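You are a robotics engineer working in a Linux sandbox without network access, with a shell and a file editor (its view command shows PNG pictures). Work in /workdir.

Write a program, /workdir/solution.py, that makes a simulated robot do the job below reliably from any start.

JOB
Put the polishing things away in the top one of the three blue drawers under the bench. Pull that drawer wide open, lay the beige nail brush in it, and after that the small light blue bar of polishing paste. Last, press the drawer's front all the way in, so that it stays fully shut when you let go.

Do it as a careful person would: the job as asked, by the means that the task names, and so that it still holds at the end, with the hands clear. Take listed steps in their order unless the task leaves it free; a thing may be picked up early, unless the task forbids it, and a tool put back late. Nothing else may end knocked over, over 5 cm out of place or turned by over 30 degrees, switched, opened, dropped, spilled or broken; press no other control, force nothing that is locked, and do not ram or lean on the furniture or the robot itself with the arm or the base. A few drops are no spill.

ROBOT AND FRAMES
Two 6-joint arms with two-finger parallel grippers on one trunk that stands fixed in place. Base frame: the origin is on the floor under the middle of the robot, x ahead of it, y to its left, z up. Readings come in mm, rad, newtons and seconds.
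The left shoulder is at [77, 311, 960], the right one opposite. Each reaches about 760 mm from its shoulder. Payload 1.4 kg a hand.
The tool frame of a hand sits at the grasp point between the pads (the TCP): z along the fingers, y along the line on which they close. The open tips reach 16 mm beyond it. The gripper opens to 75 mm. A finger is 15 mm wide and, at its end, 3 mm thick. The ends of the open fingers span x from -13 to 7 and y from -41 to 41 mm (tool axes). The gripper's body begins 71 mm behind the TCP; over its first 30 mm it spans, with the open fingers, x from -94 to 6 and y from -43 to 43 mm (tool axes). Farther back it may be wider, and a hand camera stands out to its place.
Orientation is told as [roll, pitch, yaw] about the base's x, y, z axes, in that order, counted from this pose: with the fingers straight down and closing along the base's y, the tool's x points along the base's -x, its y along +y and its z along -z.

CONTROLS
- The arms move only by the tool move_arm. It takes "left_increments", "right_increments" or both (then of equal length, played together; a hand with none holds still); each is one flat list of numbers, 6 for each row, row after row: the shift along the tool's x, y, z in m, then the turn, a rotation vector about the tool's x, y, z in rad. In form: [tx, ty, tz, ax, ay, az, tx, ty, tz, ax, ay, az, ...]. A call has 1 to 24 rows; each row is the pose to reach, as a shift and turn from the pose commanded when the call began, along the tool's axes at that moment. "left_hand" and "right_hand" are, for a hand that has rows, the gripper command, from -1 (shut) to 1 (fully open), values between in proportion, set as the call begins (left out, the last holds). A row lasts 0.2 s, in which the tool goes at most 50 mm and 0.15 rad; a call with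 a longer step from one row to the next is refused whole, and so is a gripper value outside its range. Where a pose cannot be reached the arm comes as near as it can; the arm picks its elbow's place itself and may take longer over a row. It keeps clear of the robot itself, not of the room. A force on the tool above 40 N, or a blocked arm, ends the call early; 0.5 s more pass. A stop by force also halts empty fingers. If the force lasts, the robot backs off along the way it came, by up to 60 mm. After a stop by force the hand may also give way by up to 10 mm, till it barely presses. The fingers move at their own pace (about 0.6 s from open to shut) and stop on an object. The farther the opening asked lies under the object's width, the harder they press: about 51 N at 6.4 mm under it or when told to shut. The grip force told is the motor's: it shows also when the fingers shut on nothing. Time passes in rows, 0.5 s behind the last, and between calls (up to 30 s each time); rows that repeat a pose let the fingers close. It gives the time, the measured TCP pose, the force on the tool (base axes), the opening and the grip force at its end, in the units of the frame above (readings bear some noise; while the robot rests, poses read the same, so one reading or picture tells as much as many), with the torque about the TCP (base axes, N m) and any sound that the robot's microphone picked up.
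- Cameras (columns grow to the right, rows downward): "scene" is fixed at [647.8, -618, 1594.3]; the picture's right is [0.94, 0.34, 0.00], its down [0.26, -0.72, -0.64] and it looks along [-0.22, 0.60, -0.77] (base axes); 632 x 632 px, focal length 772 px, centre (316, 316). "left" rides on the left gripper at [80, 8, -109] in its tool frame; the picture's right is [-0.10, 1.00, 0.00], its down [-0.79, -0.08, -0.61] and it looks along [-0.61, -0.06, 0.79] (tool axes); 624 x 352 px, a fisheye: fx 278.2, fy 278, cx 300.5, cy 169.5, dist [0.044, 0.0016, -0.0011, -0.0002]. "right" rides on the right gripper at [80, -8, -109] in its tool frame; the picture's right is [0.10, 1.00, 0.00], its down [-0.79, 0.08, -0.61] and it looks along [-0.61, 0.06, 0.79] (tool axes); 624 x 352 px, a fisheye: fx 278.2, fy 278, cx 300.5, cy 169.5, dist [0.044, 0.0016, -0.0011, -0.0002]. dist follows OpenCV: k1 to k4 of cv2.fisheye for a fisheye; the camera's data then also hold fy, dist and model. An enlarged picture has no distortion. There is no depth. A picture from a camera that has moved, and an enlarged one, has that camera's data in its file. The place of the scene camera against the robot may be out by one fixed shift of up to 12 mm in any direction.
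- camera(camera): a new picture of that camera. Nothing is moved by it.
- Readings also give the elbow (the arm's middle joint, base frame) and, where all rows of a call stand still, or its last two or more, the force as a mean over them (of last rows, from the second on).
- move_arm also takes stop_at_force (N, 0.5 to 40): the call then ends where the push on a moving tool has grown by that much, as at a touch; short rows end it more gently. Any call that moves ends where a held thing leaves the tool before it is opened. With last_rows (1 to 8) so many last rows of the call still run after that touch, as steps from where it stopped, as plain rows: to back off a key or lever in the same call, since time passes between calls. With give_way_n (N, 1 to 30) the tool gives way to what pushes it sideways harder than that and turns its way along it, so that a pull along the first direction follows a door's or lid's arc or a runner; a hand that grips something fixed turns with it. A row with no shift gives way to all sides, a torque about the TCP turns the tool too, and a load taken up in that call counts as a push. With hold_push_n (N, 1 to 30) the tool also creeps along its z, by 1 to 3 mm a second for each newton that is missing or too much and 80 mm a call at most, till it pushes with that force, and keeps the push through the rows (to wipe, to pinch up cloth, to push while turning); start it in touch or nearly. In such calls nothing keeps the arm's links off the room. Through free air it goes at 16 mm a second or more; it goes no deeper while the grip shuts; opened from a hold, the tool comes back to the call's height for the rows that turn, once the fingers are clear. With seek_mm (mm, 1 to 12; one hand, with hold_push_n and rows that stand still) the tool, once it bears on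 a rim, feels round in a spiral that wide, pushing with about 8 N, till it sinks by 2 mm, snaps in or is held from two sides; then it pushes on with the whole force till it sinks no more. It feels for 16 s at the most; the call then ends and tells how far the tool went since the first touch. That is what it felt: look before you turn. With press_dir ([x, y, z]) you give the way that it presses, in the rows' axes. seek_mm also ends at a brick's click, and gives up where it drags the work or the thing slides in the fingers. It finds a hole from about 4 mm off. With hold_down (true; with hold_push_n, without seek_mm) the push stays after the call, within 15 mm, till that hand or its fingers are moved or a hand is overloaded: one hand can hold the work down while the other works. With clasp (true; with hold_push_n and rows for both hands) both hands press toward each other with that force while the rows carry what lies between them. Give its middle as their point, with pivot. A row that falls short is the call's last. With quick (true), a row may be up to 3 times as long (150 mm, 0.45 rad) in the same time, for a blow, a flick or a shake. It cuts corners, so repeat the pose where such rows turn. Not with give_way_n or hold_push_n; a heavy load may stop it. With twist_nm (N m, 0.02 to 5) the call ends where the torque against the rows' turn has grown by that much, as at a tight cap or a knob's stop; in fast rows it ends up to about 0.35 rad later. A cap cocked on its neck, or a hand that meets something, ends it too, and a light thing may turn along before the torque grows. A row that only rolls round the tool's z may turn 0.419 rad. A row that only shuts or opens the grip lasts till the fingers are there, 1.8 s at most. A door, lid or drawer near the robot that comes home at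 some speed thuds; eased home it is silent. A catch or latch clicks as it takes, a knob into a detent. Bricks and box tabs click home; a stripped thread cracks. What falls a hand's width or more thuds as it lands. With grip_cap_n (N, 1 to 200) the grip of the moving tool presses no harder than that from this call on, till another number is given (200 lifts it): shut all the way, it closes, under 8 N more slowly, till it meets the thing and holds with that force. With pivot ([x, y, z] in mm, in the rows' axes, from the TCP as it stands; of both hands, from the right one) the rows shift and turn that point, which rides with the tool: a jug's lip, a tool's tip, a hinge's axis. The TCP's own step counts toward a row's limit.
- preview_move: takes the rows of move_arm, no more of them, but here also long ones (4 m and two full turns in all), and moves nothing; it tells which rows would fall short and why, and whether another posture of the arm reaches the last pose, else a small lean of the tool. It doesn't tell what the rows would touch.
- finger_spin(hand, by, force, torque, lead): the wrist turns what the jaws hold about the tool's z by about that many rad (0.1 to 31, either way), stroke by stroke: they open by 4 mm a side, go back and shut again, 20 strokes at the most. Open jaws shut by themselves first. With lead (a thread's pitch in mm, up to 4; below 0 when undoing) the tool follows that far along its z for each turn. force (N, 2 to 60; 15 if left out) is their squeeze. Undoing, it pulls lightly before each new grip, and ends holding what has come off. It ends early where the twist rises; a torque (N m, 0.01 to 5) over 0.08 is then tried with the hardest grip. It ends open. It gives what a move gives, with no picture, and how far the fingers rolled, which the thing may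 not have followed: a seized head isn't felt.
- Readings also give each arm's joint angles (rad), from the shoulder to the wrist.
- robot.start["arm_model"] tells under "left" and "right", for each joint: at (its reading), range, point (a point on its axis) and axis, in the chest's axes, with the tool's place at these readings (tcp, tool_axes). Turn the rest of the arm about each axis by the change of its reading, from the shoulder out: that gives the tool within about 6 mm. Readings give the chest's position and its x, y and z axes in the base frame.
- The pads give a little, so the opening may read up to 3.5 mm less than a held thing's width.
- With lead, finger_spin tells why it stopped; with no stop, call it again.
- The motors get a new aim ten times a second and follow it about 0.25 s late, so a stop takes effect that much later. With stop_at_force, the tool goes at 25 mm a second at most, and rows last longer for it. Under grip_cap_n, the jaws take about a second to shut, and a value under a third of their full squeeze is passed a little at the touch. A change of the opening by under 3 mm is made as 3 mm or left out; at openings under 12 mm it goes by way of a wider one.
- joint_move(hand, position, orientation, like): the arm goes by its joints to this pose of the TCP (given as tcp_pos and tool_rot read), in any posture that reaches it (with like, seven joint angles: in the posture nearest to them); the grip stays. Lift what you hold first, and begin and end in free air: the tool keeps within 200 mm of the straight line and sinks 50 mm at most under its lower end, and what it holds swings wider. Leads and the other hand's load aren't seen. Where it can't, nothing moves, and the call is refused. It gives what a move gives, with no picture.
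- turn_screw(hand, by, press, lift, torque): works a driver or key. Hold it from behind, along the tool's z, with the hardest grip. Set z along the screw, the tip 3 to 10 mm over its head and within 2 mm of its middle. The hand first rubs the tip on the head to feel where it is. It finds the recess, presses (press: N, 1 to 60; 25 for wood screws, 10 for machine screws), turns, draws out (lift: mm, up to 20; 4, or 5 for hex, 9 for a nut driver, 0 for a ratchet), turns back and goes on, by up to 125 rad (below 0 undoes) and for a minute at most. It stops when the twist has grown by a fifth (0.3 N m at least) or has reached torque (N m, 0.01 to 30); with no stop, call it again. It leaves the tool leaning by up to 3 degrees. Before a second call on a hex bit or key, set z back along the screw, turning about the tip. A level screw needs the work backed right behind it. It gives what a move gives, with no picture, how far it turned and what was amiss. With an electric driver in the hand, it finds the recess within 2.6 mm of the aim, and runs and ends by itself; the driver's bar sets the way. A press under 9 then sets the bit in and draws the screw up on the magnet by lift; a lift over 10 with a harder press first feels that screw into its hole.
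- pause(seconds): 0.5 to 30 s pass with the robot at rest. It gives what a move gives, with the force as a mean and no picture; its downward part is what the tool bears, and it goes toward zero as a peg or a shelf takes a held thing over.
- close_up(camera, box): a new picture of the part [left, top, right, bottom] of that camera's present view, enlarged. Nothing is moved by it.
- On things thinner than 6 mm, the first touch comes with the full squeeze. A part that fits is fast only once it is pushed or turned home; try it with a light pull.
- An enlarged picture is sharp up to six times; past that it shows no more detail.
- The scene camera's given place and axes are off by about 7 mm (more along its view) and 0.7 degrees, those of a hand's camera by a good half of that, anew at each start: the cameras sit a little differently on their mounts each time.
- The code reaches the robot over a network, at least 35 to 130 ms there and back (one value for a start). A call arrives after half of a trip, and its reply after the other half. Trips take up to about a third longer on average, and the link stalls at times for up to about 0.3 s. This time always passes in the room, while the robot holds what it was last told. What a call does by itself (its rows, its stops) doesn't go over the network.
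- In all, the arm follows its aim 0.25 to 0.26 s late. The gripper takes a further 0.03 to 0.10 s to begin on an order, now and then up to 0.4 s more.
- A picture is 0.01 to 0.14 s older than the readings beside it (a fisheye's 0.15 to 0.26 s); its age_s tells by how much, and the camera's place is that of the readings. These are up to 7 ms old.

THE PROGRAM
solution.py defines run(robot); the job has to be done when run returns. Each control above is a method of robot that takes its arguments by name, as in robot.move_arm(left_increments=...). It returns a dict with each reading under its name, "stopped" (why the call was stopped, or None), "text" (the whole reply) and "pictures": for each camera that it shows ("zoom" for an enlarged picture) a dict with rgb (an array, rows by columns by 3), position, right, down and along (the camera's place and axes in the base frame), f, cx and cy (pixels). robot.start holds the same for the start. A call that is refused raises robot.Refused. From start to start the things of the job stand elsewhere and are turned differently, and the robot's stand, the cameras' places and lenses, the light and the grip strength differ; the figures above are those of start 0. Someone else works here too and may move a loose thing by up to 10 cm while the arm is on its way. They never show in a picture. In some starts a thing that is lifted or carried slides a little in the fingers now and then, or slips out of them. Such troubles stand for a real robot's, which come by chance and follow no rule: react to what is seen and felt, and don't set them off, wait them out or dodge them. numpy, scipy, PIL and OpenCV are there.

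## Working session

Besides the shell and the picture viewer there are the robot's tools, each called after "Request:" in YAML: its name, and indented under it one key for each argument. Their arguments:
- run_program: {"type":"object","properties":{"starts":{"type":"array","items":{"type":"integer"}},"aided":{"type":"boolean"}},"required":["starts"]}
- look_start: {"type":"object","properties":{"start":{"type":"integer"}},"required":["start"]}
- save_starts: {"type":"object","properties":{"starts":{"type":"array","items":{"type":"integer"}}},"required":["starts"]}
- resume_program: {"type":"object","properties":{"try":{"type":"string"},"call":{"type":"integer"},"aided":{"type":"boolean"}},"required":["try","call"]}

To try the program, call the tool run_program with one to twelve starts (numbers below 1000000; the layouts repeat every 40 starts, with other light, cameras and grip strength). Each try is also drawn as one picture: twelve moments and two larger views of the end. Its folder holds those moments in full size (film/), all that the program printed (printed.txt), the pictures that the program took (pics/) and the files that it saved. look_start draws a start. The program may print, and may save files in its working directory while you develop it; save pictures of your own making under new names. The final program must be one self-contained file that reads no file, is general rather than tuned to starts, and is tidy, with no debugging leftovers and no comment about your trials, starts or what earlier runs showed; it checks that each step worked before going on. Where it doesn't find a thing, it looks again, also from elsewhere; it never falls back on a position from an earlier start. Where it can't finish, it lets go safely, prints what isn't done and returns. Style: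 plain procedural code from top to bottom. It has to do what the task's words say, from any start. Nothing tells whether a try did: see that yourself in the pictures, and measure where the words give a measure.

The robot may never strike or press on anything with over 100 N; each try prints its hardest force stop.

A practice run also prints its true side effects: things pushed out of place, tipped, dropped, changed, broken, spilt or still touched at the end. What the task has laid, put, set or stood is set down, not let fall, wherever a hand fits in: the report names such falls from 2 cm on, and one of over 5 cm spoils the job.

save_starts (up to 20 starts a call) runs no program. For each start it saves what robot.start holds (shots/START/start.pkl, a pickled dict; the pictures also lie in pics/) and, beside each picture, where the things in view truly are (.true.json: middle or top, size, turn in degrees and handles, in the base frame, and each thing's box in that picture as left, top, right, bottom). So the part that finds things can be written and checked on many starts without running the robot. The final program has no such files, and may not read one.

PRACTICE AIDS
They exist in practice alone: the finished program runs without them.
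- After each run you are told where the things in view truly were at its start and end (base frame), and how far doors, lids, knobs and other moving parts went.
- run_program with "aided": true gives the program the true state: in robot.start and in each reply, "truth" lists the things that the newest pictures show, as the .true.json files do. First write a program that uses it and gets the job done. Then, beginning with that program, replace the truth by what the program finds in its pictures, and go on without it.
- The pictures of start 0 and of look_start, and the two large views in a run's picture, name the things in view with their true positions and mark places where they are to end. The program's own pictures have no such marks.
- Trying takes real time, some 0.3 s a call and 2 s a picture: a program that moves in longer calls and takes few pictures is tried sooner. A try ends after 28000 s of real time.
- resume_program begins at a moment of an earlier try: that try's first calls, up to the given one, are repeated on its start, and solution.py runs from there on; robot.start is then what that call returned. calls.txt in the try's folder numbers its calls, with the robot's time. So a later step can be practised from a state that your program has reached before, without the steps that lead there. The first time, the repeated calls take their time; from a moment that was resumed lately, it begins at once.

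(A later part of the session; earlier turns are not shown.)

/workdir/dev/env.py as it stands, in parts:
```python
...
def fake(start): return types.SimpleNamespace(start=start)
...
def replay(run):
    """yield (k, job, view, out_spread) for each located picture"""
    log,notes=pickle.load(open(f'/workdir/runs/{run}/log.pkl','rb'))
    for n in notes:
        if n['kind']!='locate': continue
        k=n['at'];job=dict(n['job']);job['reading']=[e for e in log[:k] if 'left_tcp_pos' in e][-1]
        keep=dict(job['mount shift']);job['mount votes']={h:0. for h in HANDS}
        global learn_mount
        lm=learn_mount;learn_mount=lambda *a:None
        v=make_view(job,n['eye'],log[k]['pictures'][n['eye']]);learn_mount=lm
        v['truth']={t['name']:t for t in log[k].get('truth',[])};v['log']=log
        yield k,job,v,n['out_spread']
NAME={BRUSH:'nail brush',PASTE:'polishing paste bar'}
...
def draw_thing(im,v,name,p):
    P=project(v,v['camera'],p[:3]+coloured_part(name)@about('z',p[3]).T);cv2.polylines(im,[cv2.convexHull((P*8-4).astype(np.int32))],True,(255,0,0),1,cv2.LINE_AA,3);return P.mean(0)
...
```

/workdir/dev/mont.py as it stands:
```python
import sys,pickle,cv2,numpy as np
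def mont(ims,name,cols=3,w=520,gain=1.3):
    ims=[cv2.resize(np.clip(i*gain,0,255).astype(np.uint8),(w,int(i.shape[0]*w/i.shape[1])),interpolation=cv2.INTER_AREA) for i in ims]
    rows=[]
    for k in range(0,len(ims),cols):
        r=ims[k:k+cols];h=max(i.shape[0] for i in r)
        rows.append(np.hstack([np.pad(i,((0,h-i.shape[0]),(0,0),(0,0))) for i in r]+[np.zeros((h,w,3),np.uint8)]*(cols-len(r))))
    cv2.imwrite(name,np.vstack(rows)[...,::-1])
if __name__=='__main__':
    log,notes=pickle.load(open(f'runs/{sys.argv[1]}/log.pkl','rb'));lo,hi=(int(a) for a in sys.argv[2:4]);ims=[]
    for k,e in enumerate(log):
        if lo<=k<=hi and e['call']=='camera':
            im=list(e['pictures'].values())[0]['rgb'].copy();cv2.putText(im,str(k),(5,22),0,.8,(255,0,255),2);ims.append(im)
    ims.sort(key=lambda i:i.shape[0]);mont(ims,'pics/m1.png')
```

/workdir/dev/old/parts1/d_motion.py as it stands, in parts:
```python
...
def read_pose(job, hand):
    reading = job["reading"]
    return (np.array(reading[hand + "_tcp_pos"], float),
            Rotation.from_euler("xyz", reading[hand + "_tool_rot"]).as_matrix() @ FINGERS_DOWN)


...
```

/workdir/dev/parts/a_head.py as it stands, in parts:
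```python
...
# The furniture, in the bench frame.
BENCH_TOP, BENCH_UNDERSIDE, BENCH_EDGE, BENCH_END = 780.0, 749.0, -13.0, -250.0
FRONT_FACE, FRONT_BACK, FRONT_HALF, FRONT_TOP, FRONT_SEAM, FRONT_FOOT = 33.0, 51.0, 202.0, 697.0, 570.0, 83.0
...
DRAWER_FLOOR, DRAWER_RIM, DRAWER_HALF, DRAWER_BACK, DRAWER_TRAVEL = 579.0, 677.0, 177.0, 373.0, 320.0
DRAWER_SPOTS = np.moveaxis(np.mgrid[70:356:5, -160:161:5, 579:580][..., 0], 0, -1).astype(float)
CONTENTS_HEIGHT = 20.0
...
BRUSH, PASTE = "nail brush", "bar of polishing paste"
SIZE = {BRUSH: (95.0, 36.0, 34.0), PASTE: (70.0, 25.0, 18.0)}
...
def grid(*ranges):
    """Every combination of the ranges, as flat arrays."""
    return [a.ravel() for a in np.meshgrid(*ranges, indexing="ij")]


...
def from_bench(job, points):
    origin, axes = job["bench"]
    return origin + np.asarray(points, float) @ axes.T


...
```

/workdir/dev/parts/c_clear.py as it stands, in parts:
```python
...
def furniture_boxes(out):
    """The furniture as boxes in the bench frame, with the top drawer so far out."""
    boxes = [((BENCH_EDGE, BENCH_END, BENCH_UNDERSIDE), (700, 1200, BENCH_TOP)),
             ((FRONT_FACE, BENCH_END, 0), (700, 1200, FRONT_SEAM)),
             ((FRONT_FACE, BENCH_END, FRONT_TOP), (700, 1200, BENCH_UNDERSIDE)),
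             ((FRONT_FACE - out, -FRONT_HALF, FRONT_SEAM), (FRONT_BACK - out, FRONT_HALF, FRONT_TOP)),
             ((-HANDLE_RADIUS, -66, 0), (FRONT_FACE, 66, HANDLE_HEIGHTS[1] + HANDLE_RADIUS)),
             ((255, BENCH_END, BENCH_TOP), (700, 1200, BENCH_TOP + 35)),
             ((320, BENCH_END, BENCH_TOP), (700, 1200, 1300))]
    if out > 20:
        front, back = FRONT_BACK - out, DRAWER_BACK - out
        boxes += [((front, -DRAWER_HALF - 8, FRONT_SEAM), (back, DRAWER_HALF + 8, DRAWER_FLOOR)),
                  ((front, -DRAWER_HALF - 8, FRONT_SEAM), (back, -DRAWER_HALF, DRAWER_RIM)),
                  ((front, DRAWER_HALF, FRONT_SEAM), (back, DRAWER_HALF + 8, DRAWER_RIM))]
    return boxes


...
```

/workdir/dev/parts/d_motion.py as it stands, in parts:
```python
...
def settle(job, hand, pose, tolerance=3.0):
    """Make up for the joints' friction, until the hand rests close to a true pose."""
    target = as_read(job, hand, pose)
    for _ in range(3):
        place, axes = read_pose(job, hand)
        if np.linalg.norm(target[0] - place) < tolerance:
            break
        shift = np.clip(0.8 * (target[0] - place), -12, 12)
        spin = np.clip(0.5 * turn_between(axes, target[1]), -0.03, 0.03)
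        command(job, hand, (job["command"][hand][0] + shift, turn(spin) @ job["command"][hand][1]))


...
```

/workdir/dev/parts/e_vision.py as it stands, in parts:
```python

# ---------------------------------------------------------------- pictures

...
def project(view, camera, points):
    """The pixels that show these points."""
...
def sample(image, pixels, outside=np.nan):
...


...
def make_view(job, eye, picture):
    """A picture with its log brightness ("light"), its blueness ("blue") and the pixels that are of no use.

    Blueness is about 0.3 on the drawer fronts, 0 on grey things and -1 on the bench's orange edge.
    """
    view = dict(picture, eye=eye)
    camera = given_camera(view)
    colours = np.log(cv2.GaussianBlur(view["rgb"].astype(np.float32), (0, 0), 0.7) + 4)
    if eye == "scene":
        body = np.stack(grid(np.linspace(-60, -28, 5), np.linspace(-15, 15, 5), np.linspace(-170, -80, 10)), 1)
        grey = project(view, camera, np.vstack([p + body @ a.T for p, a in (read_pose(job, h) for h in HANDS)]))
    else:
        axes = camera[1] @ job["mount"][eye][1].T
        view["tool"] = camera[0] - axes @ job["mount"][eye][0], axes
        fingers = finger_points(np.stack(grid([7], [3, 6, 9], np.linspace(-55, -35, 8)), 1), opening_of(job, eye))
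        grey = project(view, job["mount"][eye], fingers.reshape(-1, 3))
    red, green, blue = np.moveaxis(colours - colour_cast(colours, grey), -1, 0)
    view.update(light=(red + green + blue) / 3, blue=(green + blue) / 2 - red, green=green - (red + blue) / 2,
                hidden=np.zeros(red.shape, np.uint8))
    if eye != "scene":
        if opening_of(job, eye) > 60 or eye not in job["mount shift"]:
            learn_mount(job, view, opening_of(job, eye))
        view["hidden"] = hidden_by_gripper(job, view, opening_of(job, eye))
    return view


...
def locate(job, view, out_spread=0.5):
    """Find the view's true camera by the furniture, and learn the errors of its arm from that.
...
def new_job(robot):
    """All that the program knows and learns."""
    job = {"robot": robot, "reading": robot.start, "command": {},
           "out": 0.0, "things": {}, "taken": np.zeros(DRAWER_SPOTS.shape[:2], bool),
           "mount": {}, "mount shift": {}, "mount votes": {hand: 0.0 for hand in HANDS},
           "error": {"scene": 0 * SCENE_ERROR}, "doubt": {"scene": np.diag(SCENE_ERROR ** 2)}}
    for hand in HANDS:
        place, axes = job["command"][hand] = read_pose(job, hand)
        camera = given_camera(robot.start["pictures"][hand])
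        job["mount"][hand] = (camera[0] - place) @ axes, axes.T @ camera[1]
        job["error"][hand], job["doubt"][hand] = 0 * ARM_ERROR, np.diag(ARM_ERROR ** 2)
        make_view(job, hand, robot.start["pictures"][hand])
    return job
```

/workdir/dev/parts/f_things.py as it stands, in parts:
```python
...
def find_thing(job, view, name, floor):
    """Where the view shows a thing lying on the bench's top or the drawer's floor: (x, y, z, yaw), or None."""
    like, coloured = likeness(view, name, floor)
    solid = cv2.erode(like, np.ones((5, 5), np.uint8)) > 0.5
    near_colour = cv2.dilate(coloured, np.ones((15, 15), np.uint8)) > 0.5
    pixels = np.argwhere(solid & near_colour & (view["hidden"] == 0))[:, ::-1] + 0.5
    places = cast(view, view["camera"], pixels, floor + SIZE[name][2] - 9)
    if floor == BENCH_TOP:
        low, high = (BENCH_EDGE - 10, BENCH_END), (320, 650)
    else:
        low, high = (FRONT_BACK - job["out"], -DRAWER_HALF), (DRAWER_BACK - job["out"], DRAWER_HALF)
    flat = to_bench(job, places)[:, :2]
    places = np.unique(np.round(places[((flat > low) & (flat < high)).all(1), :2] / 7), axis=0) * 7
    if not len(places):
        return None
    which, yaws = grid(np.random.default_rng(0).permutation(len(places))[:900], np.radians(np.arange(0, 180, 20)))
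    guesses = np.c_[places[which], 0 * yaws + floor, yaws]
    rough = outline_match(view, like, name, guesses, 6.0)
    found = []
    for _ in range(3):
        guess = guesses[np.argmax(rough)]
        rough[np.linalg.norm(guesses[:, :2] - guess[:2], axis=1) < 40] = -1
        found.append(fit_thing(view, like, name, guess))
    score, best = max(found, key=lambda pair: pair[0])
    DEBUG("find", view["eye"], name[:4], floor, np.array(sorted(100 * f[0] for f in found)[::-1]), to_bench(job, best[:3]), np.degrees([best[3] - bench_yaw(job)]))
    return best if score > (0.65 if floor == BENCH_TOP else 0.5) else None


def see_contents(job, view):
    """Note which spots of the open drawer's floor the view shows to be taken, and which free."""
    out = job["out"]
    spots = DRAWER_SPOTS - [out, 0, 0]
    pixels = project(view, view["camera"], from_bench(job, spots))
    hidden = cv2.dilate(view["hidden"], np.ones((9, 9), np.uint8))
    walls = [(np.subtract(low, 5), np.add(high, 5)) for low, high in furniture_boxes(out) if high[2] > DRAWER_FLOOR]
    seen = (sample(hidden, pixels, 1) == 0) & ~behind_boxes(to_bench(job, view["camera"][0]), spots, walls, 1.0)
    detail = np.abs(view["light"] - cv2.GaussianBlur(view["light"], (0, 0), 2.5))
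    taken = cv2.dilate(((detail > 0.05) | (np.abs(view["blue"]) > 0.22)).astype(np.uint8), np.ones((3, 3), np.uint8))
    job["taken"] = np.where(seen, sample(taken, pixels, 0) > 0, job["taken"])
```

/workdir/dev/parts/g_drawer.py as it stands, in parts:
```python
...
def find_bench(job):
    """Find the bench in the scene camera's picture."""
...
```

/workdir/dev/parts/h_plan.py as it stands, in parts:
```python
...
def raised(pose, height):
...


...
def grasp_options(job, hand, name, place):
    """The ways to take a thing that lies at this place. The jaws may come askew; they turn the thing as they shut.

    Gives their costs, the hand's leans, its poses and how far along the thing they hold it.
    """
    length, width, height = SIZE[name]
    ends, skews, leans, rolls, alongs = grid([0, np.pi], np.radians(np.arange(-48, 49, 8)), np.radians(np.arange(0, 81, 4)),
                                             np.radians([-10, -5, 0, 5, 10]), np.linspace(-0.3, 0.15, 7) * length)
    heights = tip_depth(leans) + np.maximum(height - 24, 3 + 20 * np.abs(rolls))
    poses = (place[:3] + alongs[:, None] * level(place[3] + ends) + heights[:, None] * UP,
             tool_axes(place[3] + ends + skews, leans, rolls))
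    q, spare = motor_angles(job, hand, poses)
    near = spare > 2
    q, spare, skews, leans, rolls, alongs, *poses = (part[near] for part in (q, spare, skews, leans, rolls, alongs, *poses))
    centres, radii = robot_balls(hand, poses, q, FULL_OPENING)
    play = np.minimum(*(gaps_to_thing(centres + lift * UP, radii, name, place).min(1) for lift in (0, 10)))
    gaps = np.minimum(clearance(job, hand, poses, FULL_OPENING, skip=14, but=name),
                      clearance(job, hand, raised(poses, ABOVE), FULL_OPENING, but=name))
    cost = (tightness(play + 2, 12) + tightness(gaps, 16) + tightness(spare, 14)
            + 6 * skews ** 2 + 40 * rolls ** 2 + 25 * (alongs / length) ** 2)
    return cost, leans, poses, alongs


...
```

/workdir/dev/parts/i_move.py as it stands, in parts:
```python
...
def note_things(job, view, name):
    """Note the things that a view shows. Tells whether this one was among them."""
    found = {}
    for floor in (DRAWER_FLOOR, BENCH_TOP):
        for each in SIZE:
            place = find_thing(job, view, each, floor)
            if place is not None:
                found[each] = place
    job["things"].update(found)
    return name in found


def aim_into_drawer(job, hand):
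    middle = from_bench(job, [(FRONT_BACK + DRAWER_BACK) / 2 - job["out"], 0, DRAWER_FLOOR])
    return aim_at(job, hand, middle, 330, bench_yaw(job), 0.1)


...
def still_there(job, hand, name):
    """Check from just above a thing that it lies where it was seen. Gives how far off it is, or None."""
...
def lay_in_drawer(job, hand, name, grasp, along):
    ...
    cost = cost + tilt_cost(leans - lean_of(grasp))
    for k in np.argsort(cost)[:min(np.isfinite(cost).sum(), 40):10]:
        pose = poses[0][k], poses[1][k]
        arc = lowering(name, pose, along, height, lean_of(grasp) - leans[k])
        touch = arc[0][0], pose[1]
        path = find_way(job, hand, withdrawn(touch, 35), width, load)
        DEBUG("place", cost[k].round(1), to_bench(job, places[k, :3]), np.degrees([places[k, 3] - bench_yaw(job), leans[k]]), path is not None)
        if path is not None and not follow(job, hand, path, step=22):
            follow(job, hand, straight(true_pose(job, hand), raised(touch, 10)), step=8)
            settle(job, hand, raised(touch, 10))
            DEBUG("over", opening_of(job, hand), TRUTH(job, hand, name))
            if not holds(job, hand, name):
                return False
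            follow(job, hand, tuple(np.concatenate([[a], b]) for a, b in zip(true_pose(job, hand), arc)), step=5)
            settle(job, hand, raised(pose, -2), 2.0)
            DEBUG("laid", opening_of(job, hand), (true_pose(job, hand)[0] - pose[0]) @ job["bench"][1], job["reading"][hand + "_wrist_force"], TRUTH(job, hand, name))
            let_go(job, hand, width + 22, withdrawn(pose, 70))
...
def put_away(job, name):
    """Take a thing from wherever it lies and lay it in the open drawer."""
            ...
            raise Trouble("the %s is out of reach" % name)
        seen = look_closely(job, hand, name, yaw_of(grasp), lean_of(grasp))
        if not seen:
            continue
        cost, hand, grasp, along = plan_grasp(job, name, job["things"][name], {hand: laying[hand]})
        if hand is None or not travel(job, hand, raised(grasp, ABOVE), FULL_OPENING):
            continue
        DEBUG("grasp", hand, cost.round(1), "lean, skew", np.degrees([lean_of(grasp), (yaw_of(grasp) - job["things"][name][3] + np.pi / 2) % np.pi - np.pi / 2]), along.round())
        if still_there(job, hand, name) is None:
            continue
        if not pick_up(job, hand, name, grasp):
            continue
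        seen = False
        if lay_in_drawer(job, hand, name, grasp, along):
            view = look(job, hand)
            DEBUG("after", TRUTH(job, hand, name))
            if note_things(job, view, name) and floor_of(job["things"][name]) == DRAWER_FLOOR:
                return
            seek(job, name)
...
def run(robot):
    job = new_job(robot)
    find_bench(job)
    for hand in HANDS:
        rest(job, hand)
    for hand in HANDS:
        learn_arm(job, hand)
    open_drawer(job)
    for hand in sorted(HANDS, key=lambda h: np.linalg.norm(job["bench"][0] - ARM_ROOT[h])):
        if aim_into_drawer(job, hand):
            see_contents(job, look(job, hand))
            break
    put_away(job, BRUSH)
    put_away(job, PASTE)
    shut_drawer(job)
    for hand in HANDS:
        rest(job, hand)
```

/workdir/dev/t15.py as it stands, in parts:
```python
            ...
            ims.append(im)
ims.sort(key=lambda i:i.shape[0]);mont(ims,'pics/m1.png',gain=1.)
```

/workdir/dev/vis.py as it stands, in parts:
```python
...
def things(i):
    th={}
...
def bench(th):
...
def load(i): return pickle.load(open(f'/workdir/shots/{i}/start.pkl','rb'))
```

View /workdir/runs/007_start0/film.png

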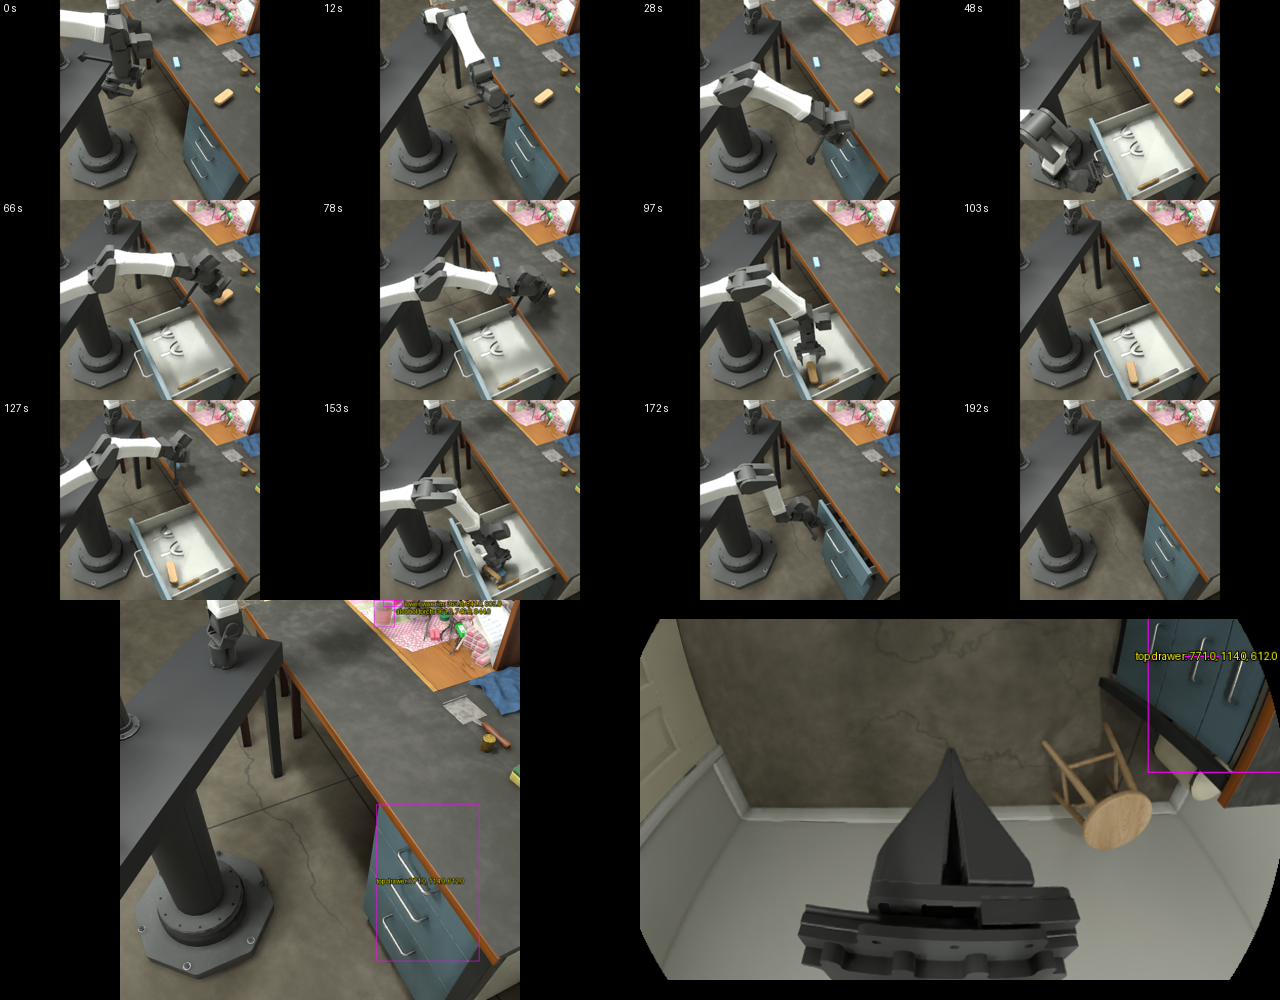

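```bash
cd /workdir; grep "find .* 579.0" runs/007_start0/debug.txt runs/007_start9/debug.txt | cut -d: -f2 | cut -c1-110; grep "find .* 780.0\|still\|grasp\|down\|gripped\|place\|over\|laid\|after" runs/007_start9/debug.txt | cut -c1-170
cat > dev/t18.py <<'E'
from env import *
ims=[]
for run,ks in (('007_start0',(30,32,34,36,54,58,62,64,88)),):
  for k,job,v,osp in replay(run):
    if k not in ks: continue
    job['robot']=None;locate(job,v,osp);im=v['rgb'].copy()
    if k==30:
        see_contents(job,v);P=project(v,v['camera'],from_bench(job,DRAWER_SPOTS-[job['out'],0,0]))
        for p in P[job['taken']]: cv2.circle(im,(int(p[0]),int(p[1])),1,(255,0,0),-1)
    else:
      for n in SIZE:
        for f in (779.+1,579.):
            p=find_thing(job,v,n,f)
            if p is not None: draw_thing(im,v,n,p)
    cv2.putText(im,str(k),(5,22),0,.8,(255,0,255),2);ims.append(im)
ims.sort(key=lambda i:i.shape[0]);mont(ims,'pics/m1.png',gain=1.1)
E
python3 dev/t18.py
```

```text
 32 find scene nail 579.0 [43.2 23.5 16.2] [-160.2 -122.8  579.1] [0.5]
 54 find right nail 579.0 [86.7 49.9 35.1] [-203.5  -68.6  580.3] [77.7]
 56 find scene nail 579.0 [95.7 55.1 54.1] [-200.7  -60.4  579.3] [76.]
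 88 find right nail 579.0 [66.3 42.1 38.5] [-214.9  -73.2  574.1] [112.4]
 88 find right bar  579.0 [99.9 51.6 49.2] [-165.5  -66.2  578.1] [103.4]
 55 find right nail 579.0 [100.   42.1  41. ] [-46.7 -56.4 578.3] [15.3]
 59 find left nail 579.0 [46.5 36.9 32.2] [  71.5 -119.6  579.2] [87.]
 80 find left nail 579.0 [100.   69.7  48.6] [-48.9 -68.9 582.7] [13.7]
 80 find left bar  579.0 [100.   48.5  45.6] [-171.   -64.6  581.1] [104.4]
 33 find scene nail 780.0 [99.6 48.  47.8] [122.1  29.3 779.8] [168.5]
 33 find scene bar  780.0 [100.   35.5  24.8] [ 75.3 239.2 779.8] [162.6]
 35 find right nail 780.0 [98.9 75.5 65.4] [121.1  35.1 784.8] [168.1]
 35 find right bar  780.0 [92.8 40.3 36.5] [ 82.4 260.  780.8] [162.7]
 36 grasp right 0.9 lean, skew [52. 16.] -7.0
 37 still 0.91 [ 4.4  8.3 -1.6] [1.3]
 41 down [0.  1.2 0.5] [-6.5, -2.3, 1.1]
 43 gripped 35.5 17.2 true [120.  33. 797.] rel [ 5.8 -5.8 -5.7] yaw-tool -3 tilt 0 z [780.0, 814.0]
 44 place 0.3 [-59.8 -60.  579. ] [15. 41.] True
 47 over 35.5 true [-57. -59. 615.] rel [ 7.7  0.3 -6. ] yaw-tool -1 tilt 9 z [591.0, 640.0]
 51 laid 35.5 [4.7 1.6 0.4] [0.1, -0.2, 4.2] true [-53. -57. 597.] rel [ 9.5  0.8 -4.3] yaw-tool 0 tilt 2 z [579.0, 616.0]
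 55 after true [-52. -57. 596.] rel [ 41.1   0.4 -66.6] yaw-tool 0 tilt 0 z [579.0, 613.0]
 55 find right nail 780.0 [0. 0. 0.] [ 54.2  -4.1 780. ] [6.8]
 57 find scene bar  780.0 [99.9 34.7 26.4] [ 75.5 239.  779.5] [162.7]
 59 find left nail 780.0 [53.  47.3 43.4] [298.9 394.4 781.6] [-5.8]
 59 find left bar  780.0 [99.8 49.8 45.2] [ 67.1 250.9 782.6] [161.7]
 60 grasp left 0.1 lean, skew [40.  0.] 0.0
 61 still 0.84 [7.6 0.4 1.5] [0.6]
 65 down [-0.1 -0.3  0.4] [-8.5, 3.2, 1.4]
 67 gripped 24.4 16.1 true [ 72. 249. 789.] rel [  4.   -0.8 -10. ] yaw-tool 1 tilt 0 z [780.0, 798.0]
 68 place 0.0 [-179.8  -60.   579. ] [-75.  41.] True
 72 over 24.4 true [-174.  -49.  596.] rel [ -7.4   8.7 -10.1] yaw-tool 0 tilt 0 z [586.0, 605.0]
 76 laid 24.4 [ 1.9 -2.9  2.5] [-5.8, 7.4, 9.5] true [-171.  -53.  588.] rel [-7.8  9.2 -9.6] yaw-tool 0 tilt 0 z [579.0, 597.0]
 80 after true [-171.  -53.  588.] rel [ 24.5  12.6 -64.7] yaw-tool 0 tilt 0 z [579.0, 597.0]
 80 find left nail 780.0 [37.6 23.1 21.4] [  88.3 -122.1  780.9] [89.7]
```

View /workdir/pics/m1.png

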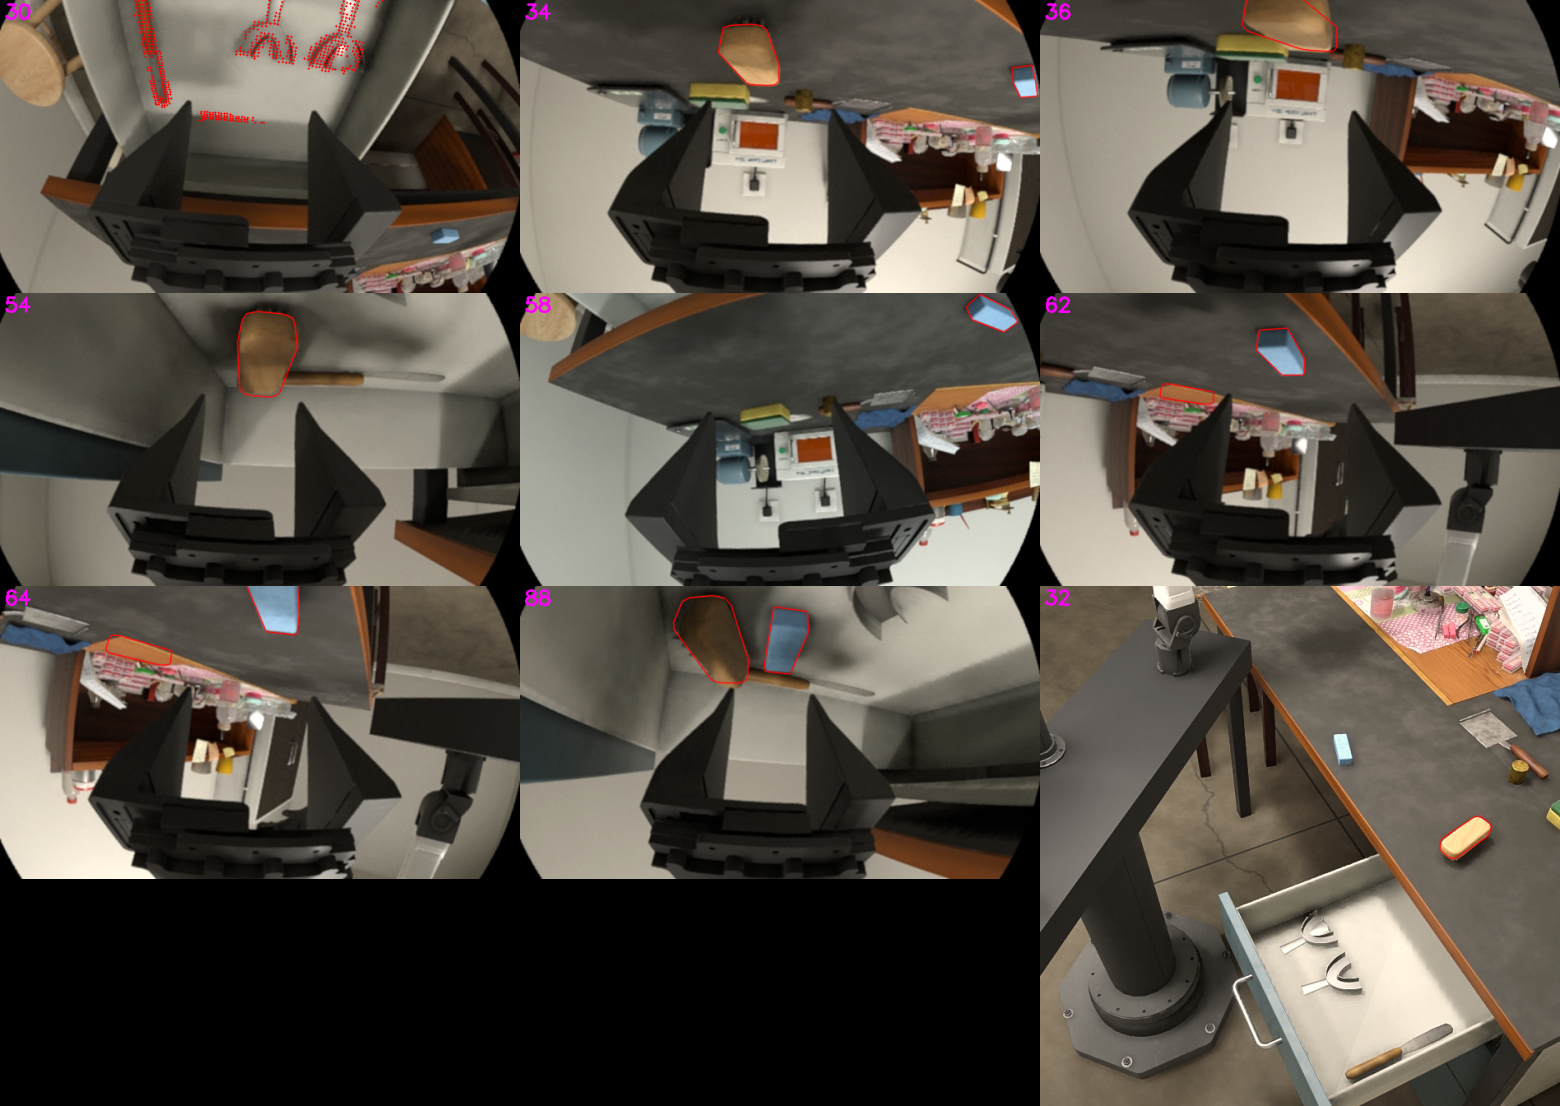

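```bash
cd /workdir; cat > dev/t19.py <<'E'
from env import *
np.set_printoptions(precision=2)
for run in ('007_start0','007_start9'):
  for k,job,v,osp in replay(run):
    if v['eye']=='scene':
        c=np.log(v['rgb'].astype(float)+4);print(run,k,np.median((c-c.mean(2,keepdims=True)).reshape(-1,3),0),c.mean().round(2))
    if k in(30,31) and v['eye']!='scene':
        locate(job,v,osp);see_contents(job,v);T=job['taken'];print(k,'taken per row',[(int(DRAWER_SPOTS[i,0,0]-320),int(T[i].sum())) for i in range(36,len(T)) if T[i].sum()>8])
# references over all starts
import io,contextlib
R=[]
for i in sorted(int(d) for d in os.listdir('shots')):
    s=vis.load(i);r=fake(s);r.camera=lambda camera:s;job=new_job(r);v=find_bench(job)
    top=np.stack(grid(np.arange(20,240,10.),np.arange(-200,400,10.),[780.]),1);P=project(v,v['camera'],from_bench(job,top))
    fr=np.stack(grid([33.],np.arange(-180,180,10.),np.arange(100,560,20.)),1);F=project(v,v['camera'],from_bench(job,fr))
    th=vis.things(i);b=project(v,v['camera'],from_bench(job,(np.array([th[n]['centre'] for n in NAME.values()])-vis.bench(th)[0])@vis.bench(th)[1]))
    R.append([np.nanmedian(sample(v[c],Q)) for Q in(P,F,b[:1],b[1:]) for c in('blue','green')])
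R=np.array(R);print('top/front/brush/bar blue,green mean',R.mean(0),'sd',R.std(0));print('minus top sd',(R-np.tile(R[:,:2],4)).std(0),'min',R.min(0),'max',R.max(0))
E
python3 dev/t19.py
```

```text
007_start0 1 [ 0.09  0.02 -0.1 ] 4.4
30 taken per row [(10, 11), (15, 18), (20, 18), (25, 20)]
007_start0 32 [ 0.08  0.02 -0.1 ] 4.48
007_start0 56 [ 0.08  0.02 -0.1 ] 4.47
007_start9 1 [ 0.    0.02 -0.02] 4.48
31 taken per row [(-10, 9)]
007_start9 33 [-0.    0.02 -0.02] 4.75
007_start9 57 [-0.    0.02 -0.02] 4.75
top/front/brush/bar blue,green mean [-0.01 -0.    0.23  0.05 -0.32  0.05  0.3   0.02] sd [0.01 0.01 0.04 0.01 0.09 0.02 0.1  0.02]
minus top sd [0.   0.   0.04 0.01 0.08 0.02 0.11 0.02] min [-0.03 -0.01  0.14  0.02 -0.45 -0.02  0.02 -0.03] max [ 0.02  0.02  0.28  0.07 -0.02  0.08  0.51  0.06]
```

```bash
cd /workdir; python3 - <<'E'
p='dev/parts/e_vision.py';s=open(p).read()
s=s.replace('''    if eye == "scene":
        body = np.stack(''','''    if eye == "scene" and job["bench"] is not None:
        top = np.stack(grid(np.arange(20, 240, 10), np.arange(-200, 400, 10), [BENCH_TOP]), 1)
        grey = project(view, camera, from_bench(job, top))
    elif eye == "scene":
        body = np.stack(''')
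s=s.replace('''job = {"robot": robot, "reading": robot.start, "command": {},''','''job = {"robot": robot, "reading": robot.start, "command": {}, "bench": None,''')
open(p,'w').write(s)
p='dev/parts/f_things.py';s=open(p).read()
s=s.replace("(320, 650)","(BENCH_CLEAR - 10, 650)")
s=s.replace('''    detail = np.abs(view["light"] - cv2.GaussianBlur(view["light"], (0, 0), 2.5))
    taken = cv2.dilate(((detail > 0.05) |''','''    light, disc = cv2.GaussianBlur(view["light"], (0, 0), 0.8), cv2.getStructuringElement(cv2.MORPH_ELLIPSE, (11, 11))
    detail = cv2.morphologyEx(light, cv2.MORPH_CLOSE, disc) - cv2.morphologyEx(light, cv2.MORPH_OPEN, disc)
    taken = cv2.dilate(((detail > 0.1) |''')
open(p,'w').write(s)
p='dev/parts/a_head.py';s=open(p).read()
s=s.replace("BENCH_TOP, BENCH_UNDERSIDE, BENCH_EDGE, BENCH_END = 780.0, 749.0, -13.0, -250.0","BENCH_TOP, BENCH_UNDERSIDE, BENCH_EDGE, BENCH_END, BENCH_CLEAR = 780.0, 749.0, -13.0, -250.0, 255.0")
s=s.replace("70:356:5","70:321:5")
open(p,'w').write(s)
p='dev/parts/c_clear.py';s=open(p).read()
s=s.replace("((255, BENCH_END","((BENCH_CLEAR, BENCH_END")
open(p,'w').write(s)
E
cat > dev/t18.py <<'E'
from env import *
ims=[]
for run,ks in (('007_start0',(30,32)),('007_start9',(31,33)),('006_start1',(31,32,38,39)),('006_start16',(31,)),('006_start9',(30,31,32,37,38,39))):
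  log,notes=pickle.load(open(f'runs/{run}/log.pkl','rb'))
  r=fake(log[0]);r.camera=lambda camera:log[1];job=new_job(r);find_bench(job)
  for k,e in enumerate(log):
    if 'left_tcp_pos' in e: job['reading']=e
    if e['call']!='camera' or k<2 or k>max(ks): continue
    h=e['args']['camera'];job['out']=318. if 24<k else 0.
    v=locate(job,make_view(job,h,e['pictures'][h]),5. if job['out'] else .5)
    if k not in ks: continue
    im=v['rgb'].copy();job['taken'][:]=False
    see_contents(job,v);P=project(v,v['camera'],from_bench(job,DRAWER_SPOTS-[job['out'],0,0]))
    for p in P[job['taken']]: cv2.circle(im,(int(p[0]),int(p[1])),1,(255,0,0),-1)
    cv2.putText(im,run[4:]+' '+str(k),(5,22),0,.8,(255,0,255),2);ims.append(im[-352:])
ims.sort(key=lambda i:i.shape[0]);mont(ims,'pics/m1.png',gain=1.,w=480)
E
python3 dev/t18.py
```

```text
(no output)
```

View /workdir/pics/m1.png

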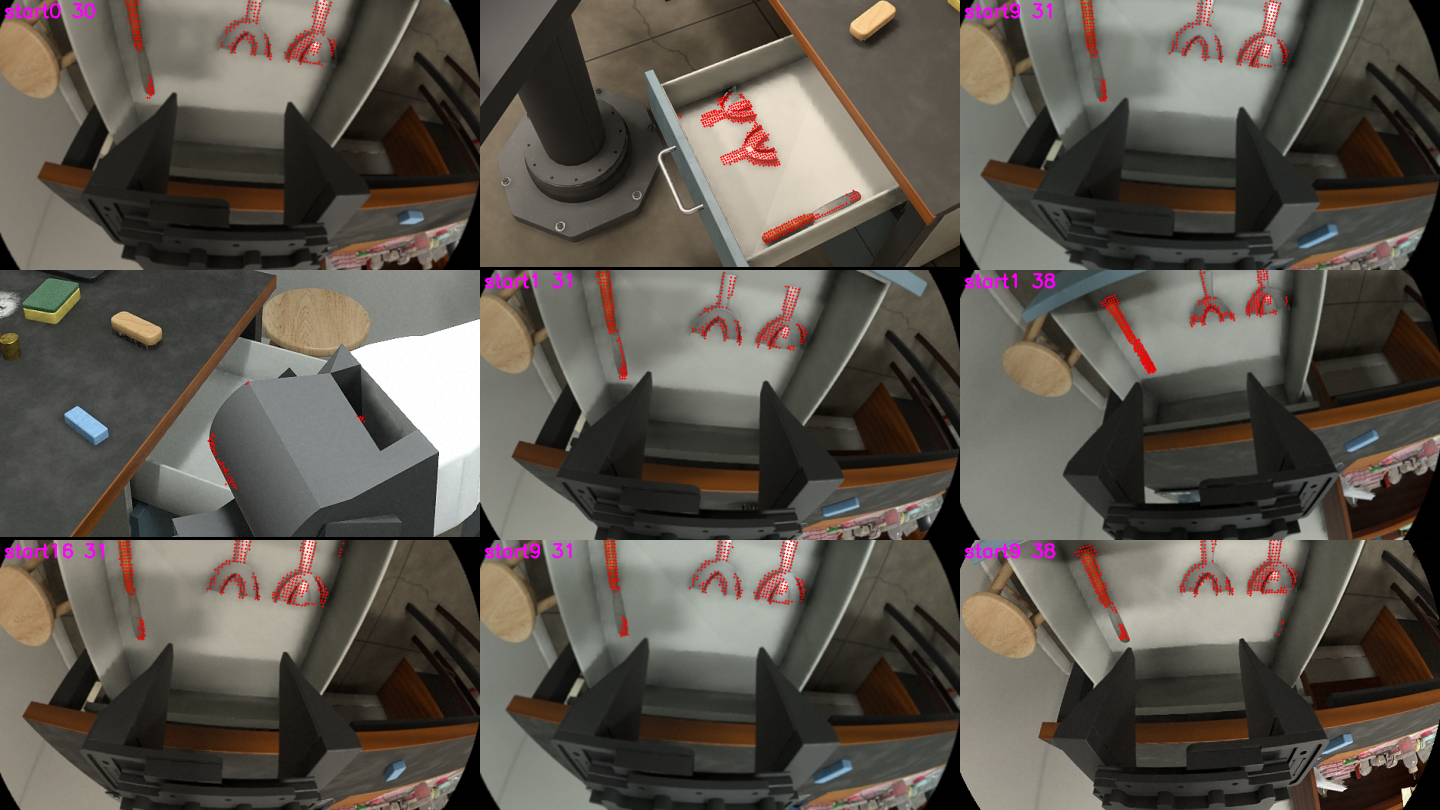

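```bash
cd /workdir; python3 - <<'E'
p='dev/parts/f_things.py';s=open(p).read()
s=s.replace("(11, 11))","(15, 15))")
s=s.replace("    return best if score > (0.65 if floor == BENCH_TOP else 0.5) else None","    return best if score > 0.62 else None")
open(p,'w').write(s)
p='dev/parts/d_motion.py';s=open(p).read()
s=s.replace('''    for _ in range(3):
        place, axes = read_pose(job, hand)''','''    for _ in range(4):
        place, axes = read_pose(job, hand)''')
open(p,'w').write(s)
p='dev/parts/h_plan.py';s=open(p).read()
s=s.replace("np.maximum(height - 24, 3 + 20 * np.abs(rolls))","np.maximum(height - 25, 1.5 + 30 * np.abs(rolls))")
open(p,'w').write(s)
p='dev/parts/e_vision.py';s=open(p).read()
s=s.replace('"things": {}, "taken"','"things": {}, "laid": [], "taken"')
open(p,'w').write(s)
p='dev/parts/i_move.py';s=open(p).read()
s=s.replace('''        for each in SIZE:
            place = find_thing(job, view, each, floor)
''','''        for each in SIZE:
            place = None if each in job["laid"] else find_thing(job, view, each, floor)
''')
s=s.replace("(FRONT_BACK + DRAWER_BACK) / 2 - job","FRONT_BACK + 135 - job")
s=s.replace("raised(touch, 10)","raised(touch, 14)")
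s=s.replace('''        if still_there(job, hand, name) is None:
            continue
''','''        off = still_there(job, hand, name)
        if off is None:
            continue
        job["things"][name][:3] += off * [0.8, 0.8, 0.5]
        grasp = grasp[0] + off * [0.8, 0.8, 0.5], grasp[1]
''')
s=s.replace('''    put_away(job, BRUSH)
''','''    put_away(job, BRUSH)
    job["laid"].append(BRUSH)
''')
open(p,'w').write(s)
E
dev/build.sh dev/logwrap.py; cat > dev/show.sh <<'E'
#!/bin/bash
# show.sh RUN pattern starts...
r=$1;p=$2;shift;shift
for s in "$@"; do echo "== $s"; grep -E "$p" /workdir/runs/${r}_start$s/debug.txt | cut -c1-175; done
E
chmod +x dev/show.sh
```

```text
(no output)
```

Request:
run_program:
  starts: [1,2,10,13,14,19]
  aided: true

```text
start 1: the program ran to its end; ended at 232 s after 160 calls; force stops 1, the hardest at 40 N; side effects: none; picture: runs/008_start1/film.png
truly, at the start (base frame, mm): top drawer middle [876.0, -65.0, 612.0], slid to 0.0 (shut 0.0, open 320.0); nail brush middle [736.0, 57.0, 797.0], turned -84.0 degrees; polishing paste bar middle [775.0, 225.0, 789.0], turned -40.0 degrees
truly, at the end (base frame, mm): top drawer middle [876.0, -65.0, 612.0], slid to -0.0 (shut 0.0, open 320.0); nail brush middle [838.0, -118.0, 596.0], turned -76.0 degrees; drawer top top [910.0, -65.0, 579.0], turned -90.0 degrees; polishing paste bar middle [805.0, 39.0, 588.0], turned -88.0 degrees
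truly, parts that move: top drawer slides from 0 (shut) to 320 (open) mm: 0 at the start, 0 to 310 on the way, -0 at the end; middle drawer slides from 0 (shut) to 320 (open) mm: 0 at the start, 0 to 0 on the way, 0 at the end; kitchen scale tare button slides from 0 (shut) to 2 (open) mm: -0 at the start, -0 to -0 on the way, -0 at the end
!! [call 148 heard: thud]
!! [call 155 move_arm stopped: stopped in row 3 (right hand): the force on the tool passed its limit at 40 N (the readings are from after the stop); the commanded pose is now the measured one] calls 161

start 2: the program ran to its end; ended at 181 s after 107 calls; force stops 4, the hardest at 40 N; side effects: none; picture: runs/008_start2/film.png
truly, at the start (base frame, mm): top drawer middle [826.0, -65.0, 612.0], slid to 0.0 (shut 0.0, open 320.0); nail brush middle [685.0, 54.0, 797.0], turned 83.0 degrees; polishing paste bar middle [665.0, 157.0, 789.0], turned -94.0 degrees
truly, at the end (base frame, mm): top drawer middle [826.0, -65.0, 612.0], slid to -0.0 (shut 0.0, open 320.0); nail brush middle [935.0, -122.0, 596.0], turned 4.0 degrees; drawer top top [860.0, -65.0, 579.0], turned -90.0 degrees; polishing paste bar middle [800.0, -120.0, 588.0], turned -76.0 degrees
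truly, parts that move: top drawer slides from 0 (shut) to 320 (open) mm: 0 at the start, 0 to 313.1 on the way, -0 at the end; middle drawer slides from 0 (shut) to 320 (open) mm: 0 at the start, 0 to 0 on the way, 0 at the end
!! [call 47 move_arm stopped: stopped in row 3 (right hand): the force on the tool passed its limit at 40 N (the readings are from after the stop); the commanded pose is now the measured one]
!! [call 48 move_arm stopped: stopped in row 1 (right hand): the force on the tool passed its limit at 40 N (the readings are from after the stop); the commanded pose is now the measured one]
!! [call 50 move_arm stopped: stopped in row 1 (right hand): the force on the tool passed its limit at 40 N (the readings are from after the stop); the commanded pose is now the measured one]
!! [call 52 move_arm stopped: stopped in row 6 (right hand): the force on the tool passed its limit at 40 N (the readings are from after the stop); the commanded pose is now the measured one]
!! [call 97 heard: thud] calls 108

start 10: the program ran to its end; ended at 218 s after 121 calls; force stops 0; side effects: none; picture: runs/008_start10/film.png
truly, at the start (base frame, mm): top drawer middle [876.0, -65.0, 612.0], slid to 0.0 (shut 0.0, open 320.0); nail brush middle [732.0, -12.0, 797.0], turned -75.0 degrees; polishing paste bar middle [738.0, 123.0, 789.0], turned 104.0 degrees
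truly, at the end (base frame, mm): top drawer middle [876.0, -65.0, 612.0], slid to -0.0 (shut 0.0, open 320.0)
truly, parts that move: top drawer slides from 0 (shut) to 320 (open) mm: 0 at the start, 0 to 316.1 on the way, -0 at the end; middle drawer slides from 0 (shut) to 320 (open) mm: 0 at the start, 0 to 0 on the way, 0 at the end; kitchen scale tare button slides from 0 (shut) to 2 (open) mm: -0 at the start, -0 to -0 on the way, -0 at the end
!! [call 111 heard: thud] calls 122

start 13: the program ran to its end; ended at 32 s after 16 calls; force stops 0; side effects: none; picture: runs/008_start13/film.png
truly, at the start (base frame, mm): top drawer middle [726.0, -65.0, 612.0], slid to 0.0 (shut 0.0, open 320.0); nail brush middle [722.0, 98.0, 797.0], turned -136.0 degrees; polishing paste bar middle [637.0, 111.0, 789.0], turned -105.0 degrees
truly, at the end (base frame, mm): top drawer middle [726.0, -65.0, 612.0], slid to 0.0 (shut 0.0, open 320.0); nail brush middle [722.0, 98.0, 797.0], turned -136.0 degrees; polishing paste bar middle [637.0, 111.0, 789.0], turned -105.0 degrees; sponge middle [855.0, -50.0, 796.0]; tall snuffing thimble middle [830.0, 90.0, 797.0], turned -90.0 degrees; kitchen scale tare button middle [854.0, -280.0, 799.0], slid to -0.0 (shut 0.0, open 2.0); hot rim plate middle [870.0, 166.0, 789.0], turned -87.0 degrees; middle drawer middle [712.0, -65.0, 430.0], slid to 0.0 (shut 0.0, open 320.0)
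truly, parts that move: top drawer slides from 0 (shut) to 320 (open) mm: 0 at the start, 0 to 0 on the way, 0 at the end; middle drawer slides from 0 (shut) to 320 (open) mm: 0 at the start, 0 to 0 on the way, 0 at the end; kitchen scale tare button slides from 0 (shut) to 2 (open) mm: -0 at the start, -0 to -0 on the way, -0 at the end
!! Traceback (most recent call last):
!!   File "solution.py", line 1357, in run
!!     with contextlib.redirect_stdout(buf): _run(w)
!!                                           ~~~~^^^
!!   File "solution.py", line 1310, in run
!!     open_drawer(job)
!!     ~~~~~~~~~~~^^^^^
!!   File "solution.py", line 1003, in open_drawer
!!     hand, way = plan_slide(job, [0.0], HANDLE_HEIGHTS[0], 0.0, 20)
!!                 ~~~~~~~~~~^^^^^^^^^^^^^^^^^^^^^^^^^^^^^^^^^^^^^^^^
!!   File "solution.py", line 937, in plan_slide
!!     raise Trouble("the top drawer is out of reach")
!! <run_path>.Trouble: the top drawer is out of reach
!!  calls 17

start 14: the program ran to its end; ended at 186 s after 104 calls; force stops 0; side effects: none; picture: runs/008_start14/film.png
truly, at the start (base frame, mm): top drawer middle [771.0, 114.0, 612.0], slid to 0.0 (shut 0.0, open 320.0); nail brush middle [721.0, 145.0, 797.0], turned 108.0 degrees; polishing paste bar middle [495.0, 224.0, 789.0], turned -46.0 degrees
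truly, at the end (base frame, mm): top drawer middle [771.0, 114.0, 612.0], slid to -0.0 (shut 0.0, open 320.0); nail brush middle [779.0, 258.0, 596.0], turned -152.0 degrees; torch head middle [361.0, 746.0, 917.0], turned -65.0 degrees; alcohol torch middle [361.0, 746.0, 844.0], turned -65.0 degrees
truly, parts that move: top drawer slides from 0 (shut) to 320 (open) mm: 0 at the start, 0 to 316.5 on the way, -0 at the end; middle drawer slides from 0 (shut) to 320 (open) mm: 0 at the start, 0 to 0 on the way, 0 at the end; curing box door turns from 0 (shut) to 115 (open) degrees: 0 at the start, 0 to 0 on the way, 0 at the end; start button slides from 0 (shut) to 3 (open) mm: -0 at the start, -0 to -0 on the way, -0 at the end; lathe switch turns from 0 (shut) to 44 (open) degrees: -0 at the start, -0 to -0 on the way, -0 at the end
!! [call 97 heard: thud] calls 105

start 19: the program ran to its end; ended at 187 s after 106 calls; force stops 0; side effects: none; picture: runs/008_start19/film.png
truly, at the start (base frame, mm): top drawer middle [826.0, -65.0, 612.0], slid to 0.0 (shut 0.0, open 320.0); nail brush middle [692.0, -1.0, 797.0], turned 81.0 degrees; polishing paste bar middle [745.0, 128.0, 789.0], turned -168.0 degrees
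truly, at the end (base frame, mm): top drawer middle [826.0, -65.0, 612.0], slid to -0.0 (shut 0.0, open 320.0); nail brush middle [932.0, -123.0, 596.0], turned 0.0 degrees; drawer top top [860.0, -65.0, 579.0], turned -90.0 degrees; polishing paste bar middle [798.0, -118.0, 588.0], turned 104.0 degrees
truly, parts that move: top drawer slides from 0 (shut) to 320 (open) mm: 0 at the start, 0 to 313.9 on the way, -0 at the end; middle drawer slides from 0 (shut) to 320 (open) mm: 0 at the start, 0 to 0 on the way, 0 at the end; kitchen scale tare button slides from 0 (shut) to 2 (open) mm: -0 at the start, -0 to -0 on the way, -0 at the end; curing box door turns from 0 (shut) to 115 (open) degrees: 0 at the start, 0 to 0 on the way, 0 at the end; start button slides from 0 (shut) to 3 (open) mm: -0 at the start, -0 to -0 on the way, -0 at the end
!! [call 95 heard: thud] calls 107
```

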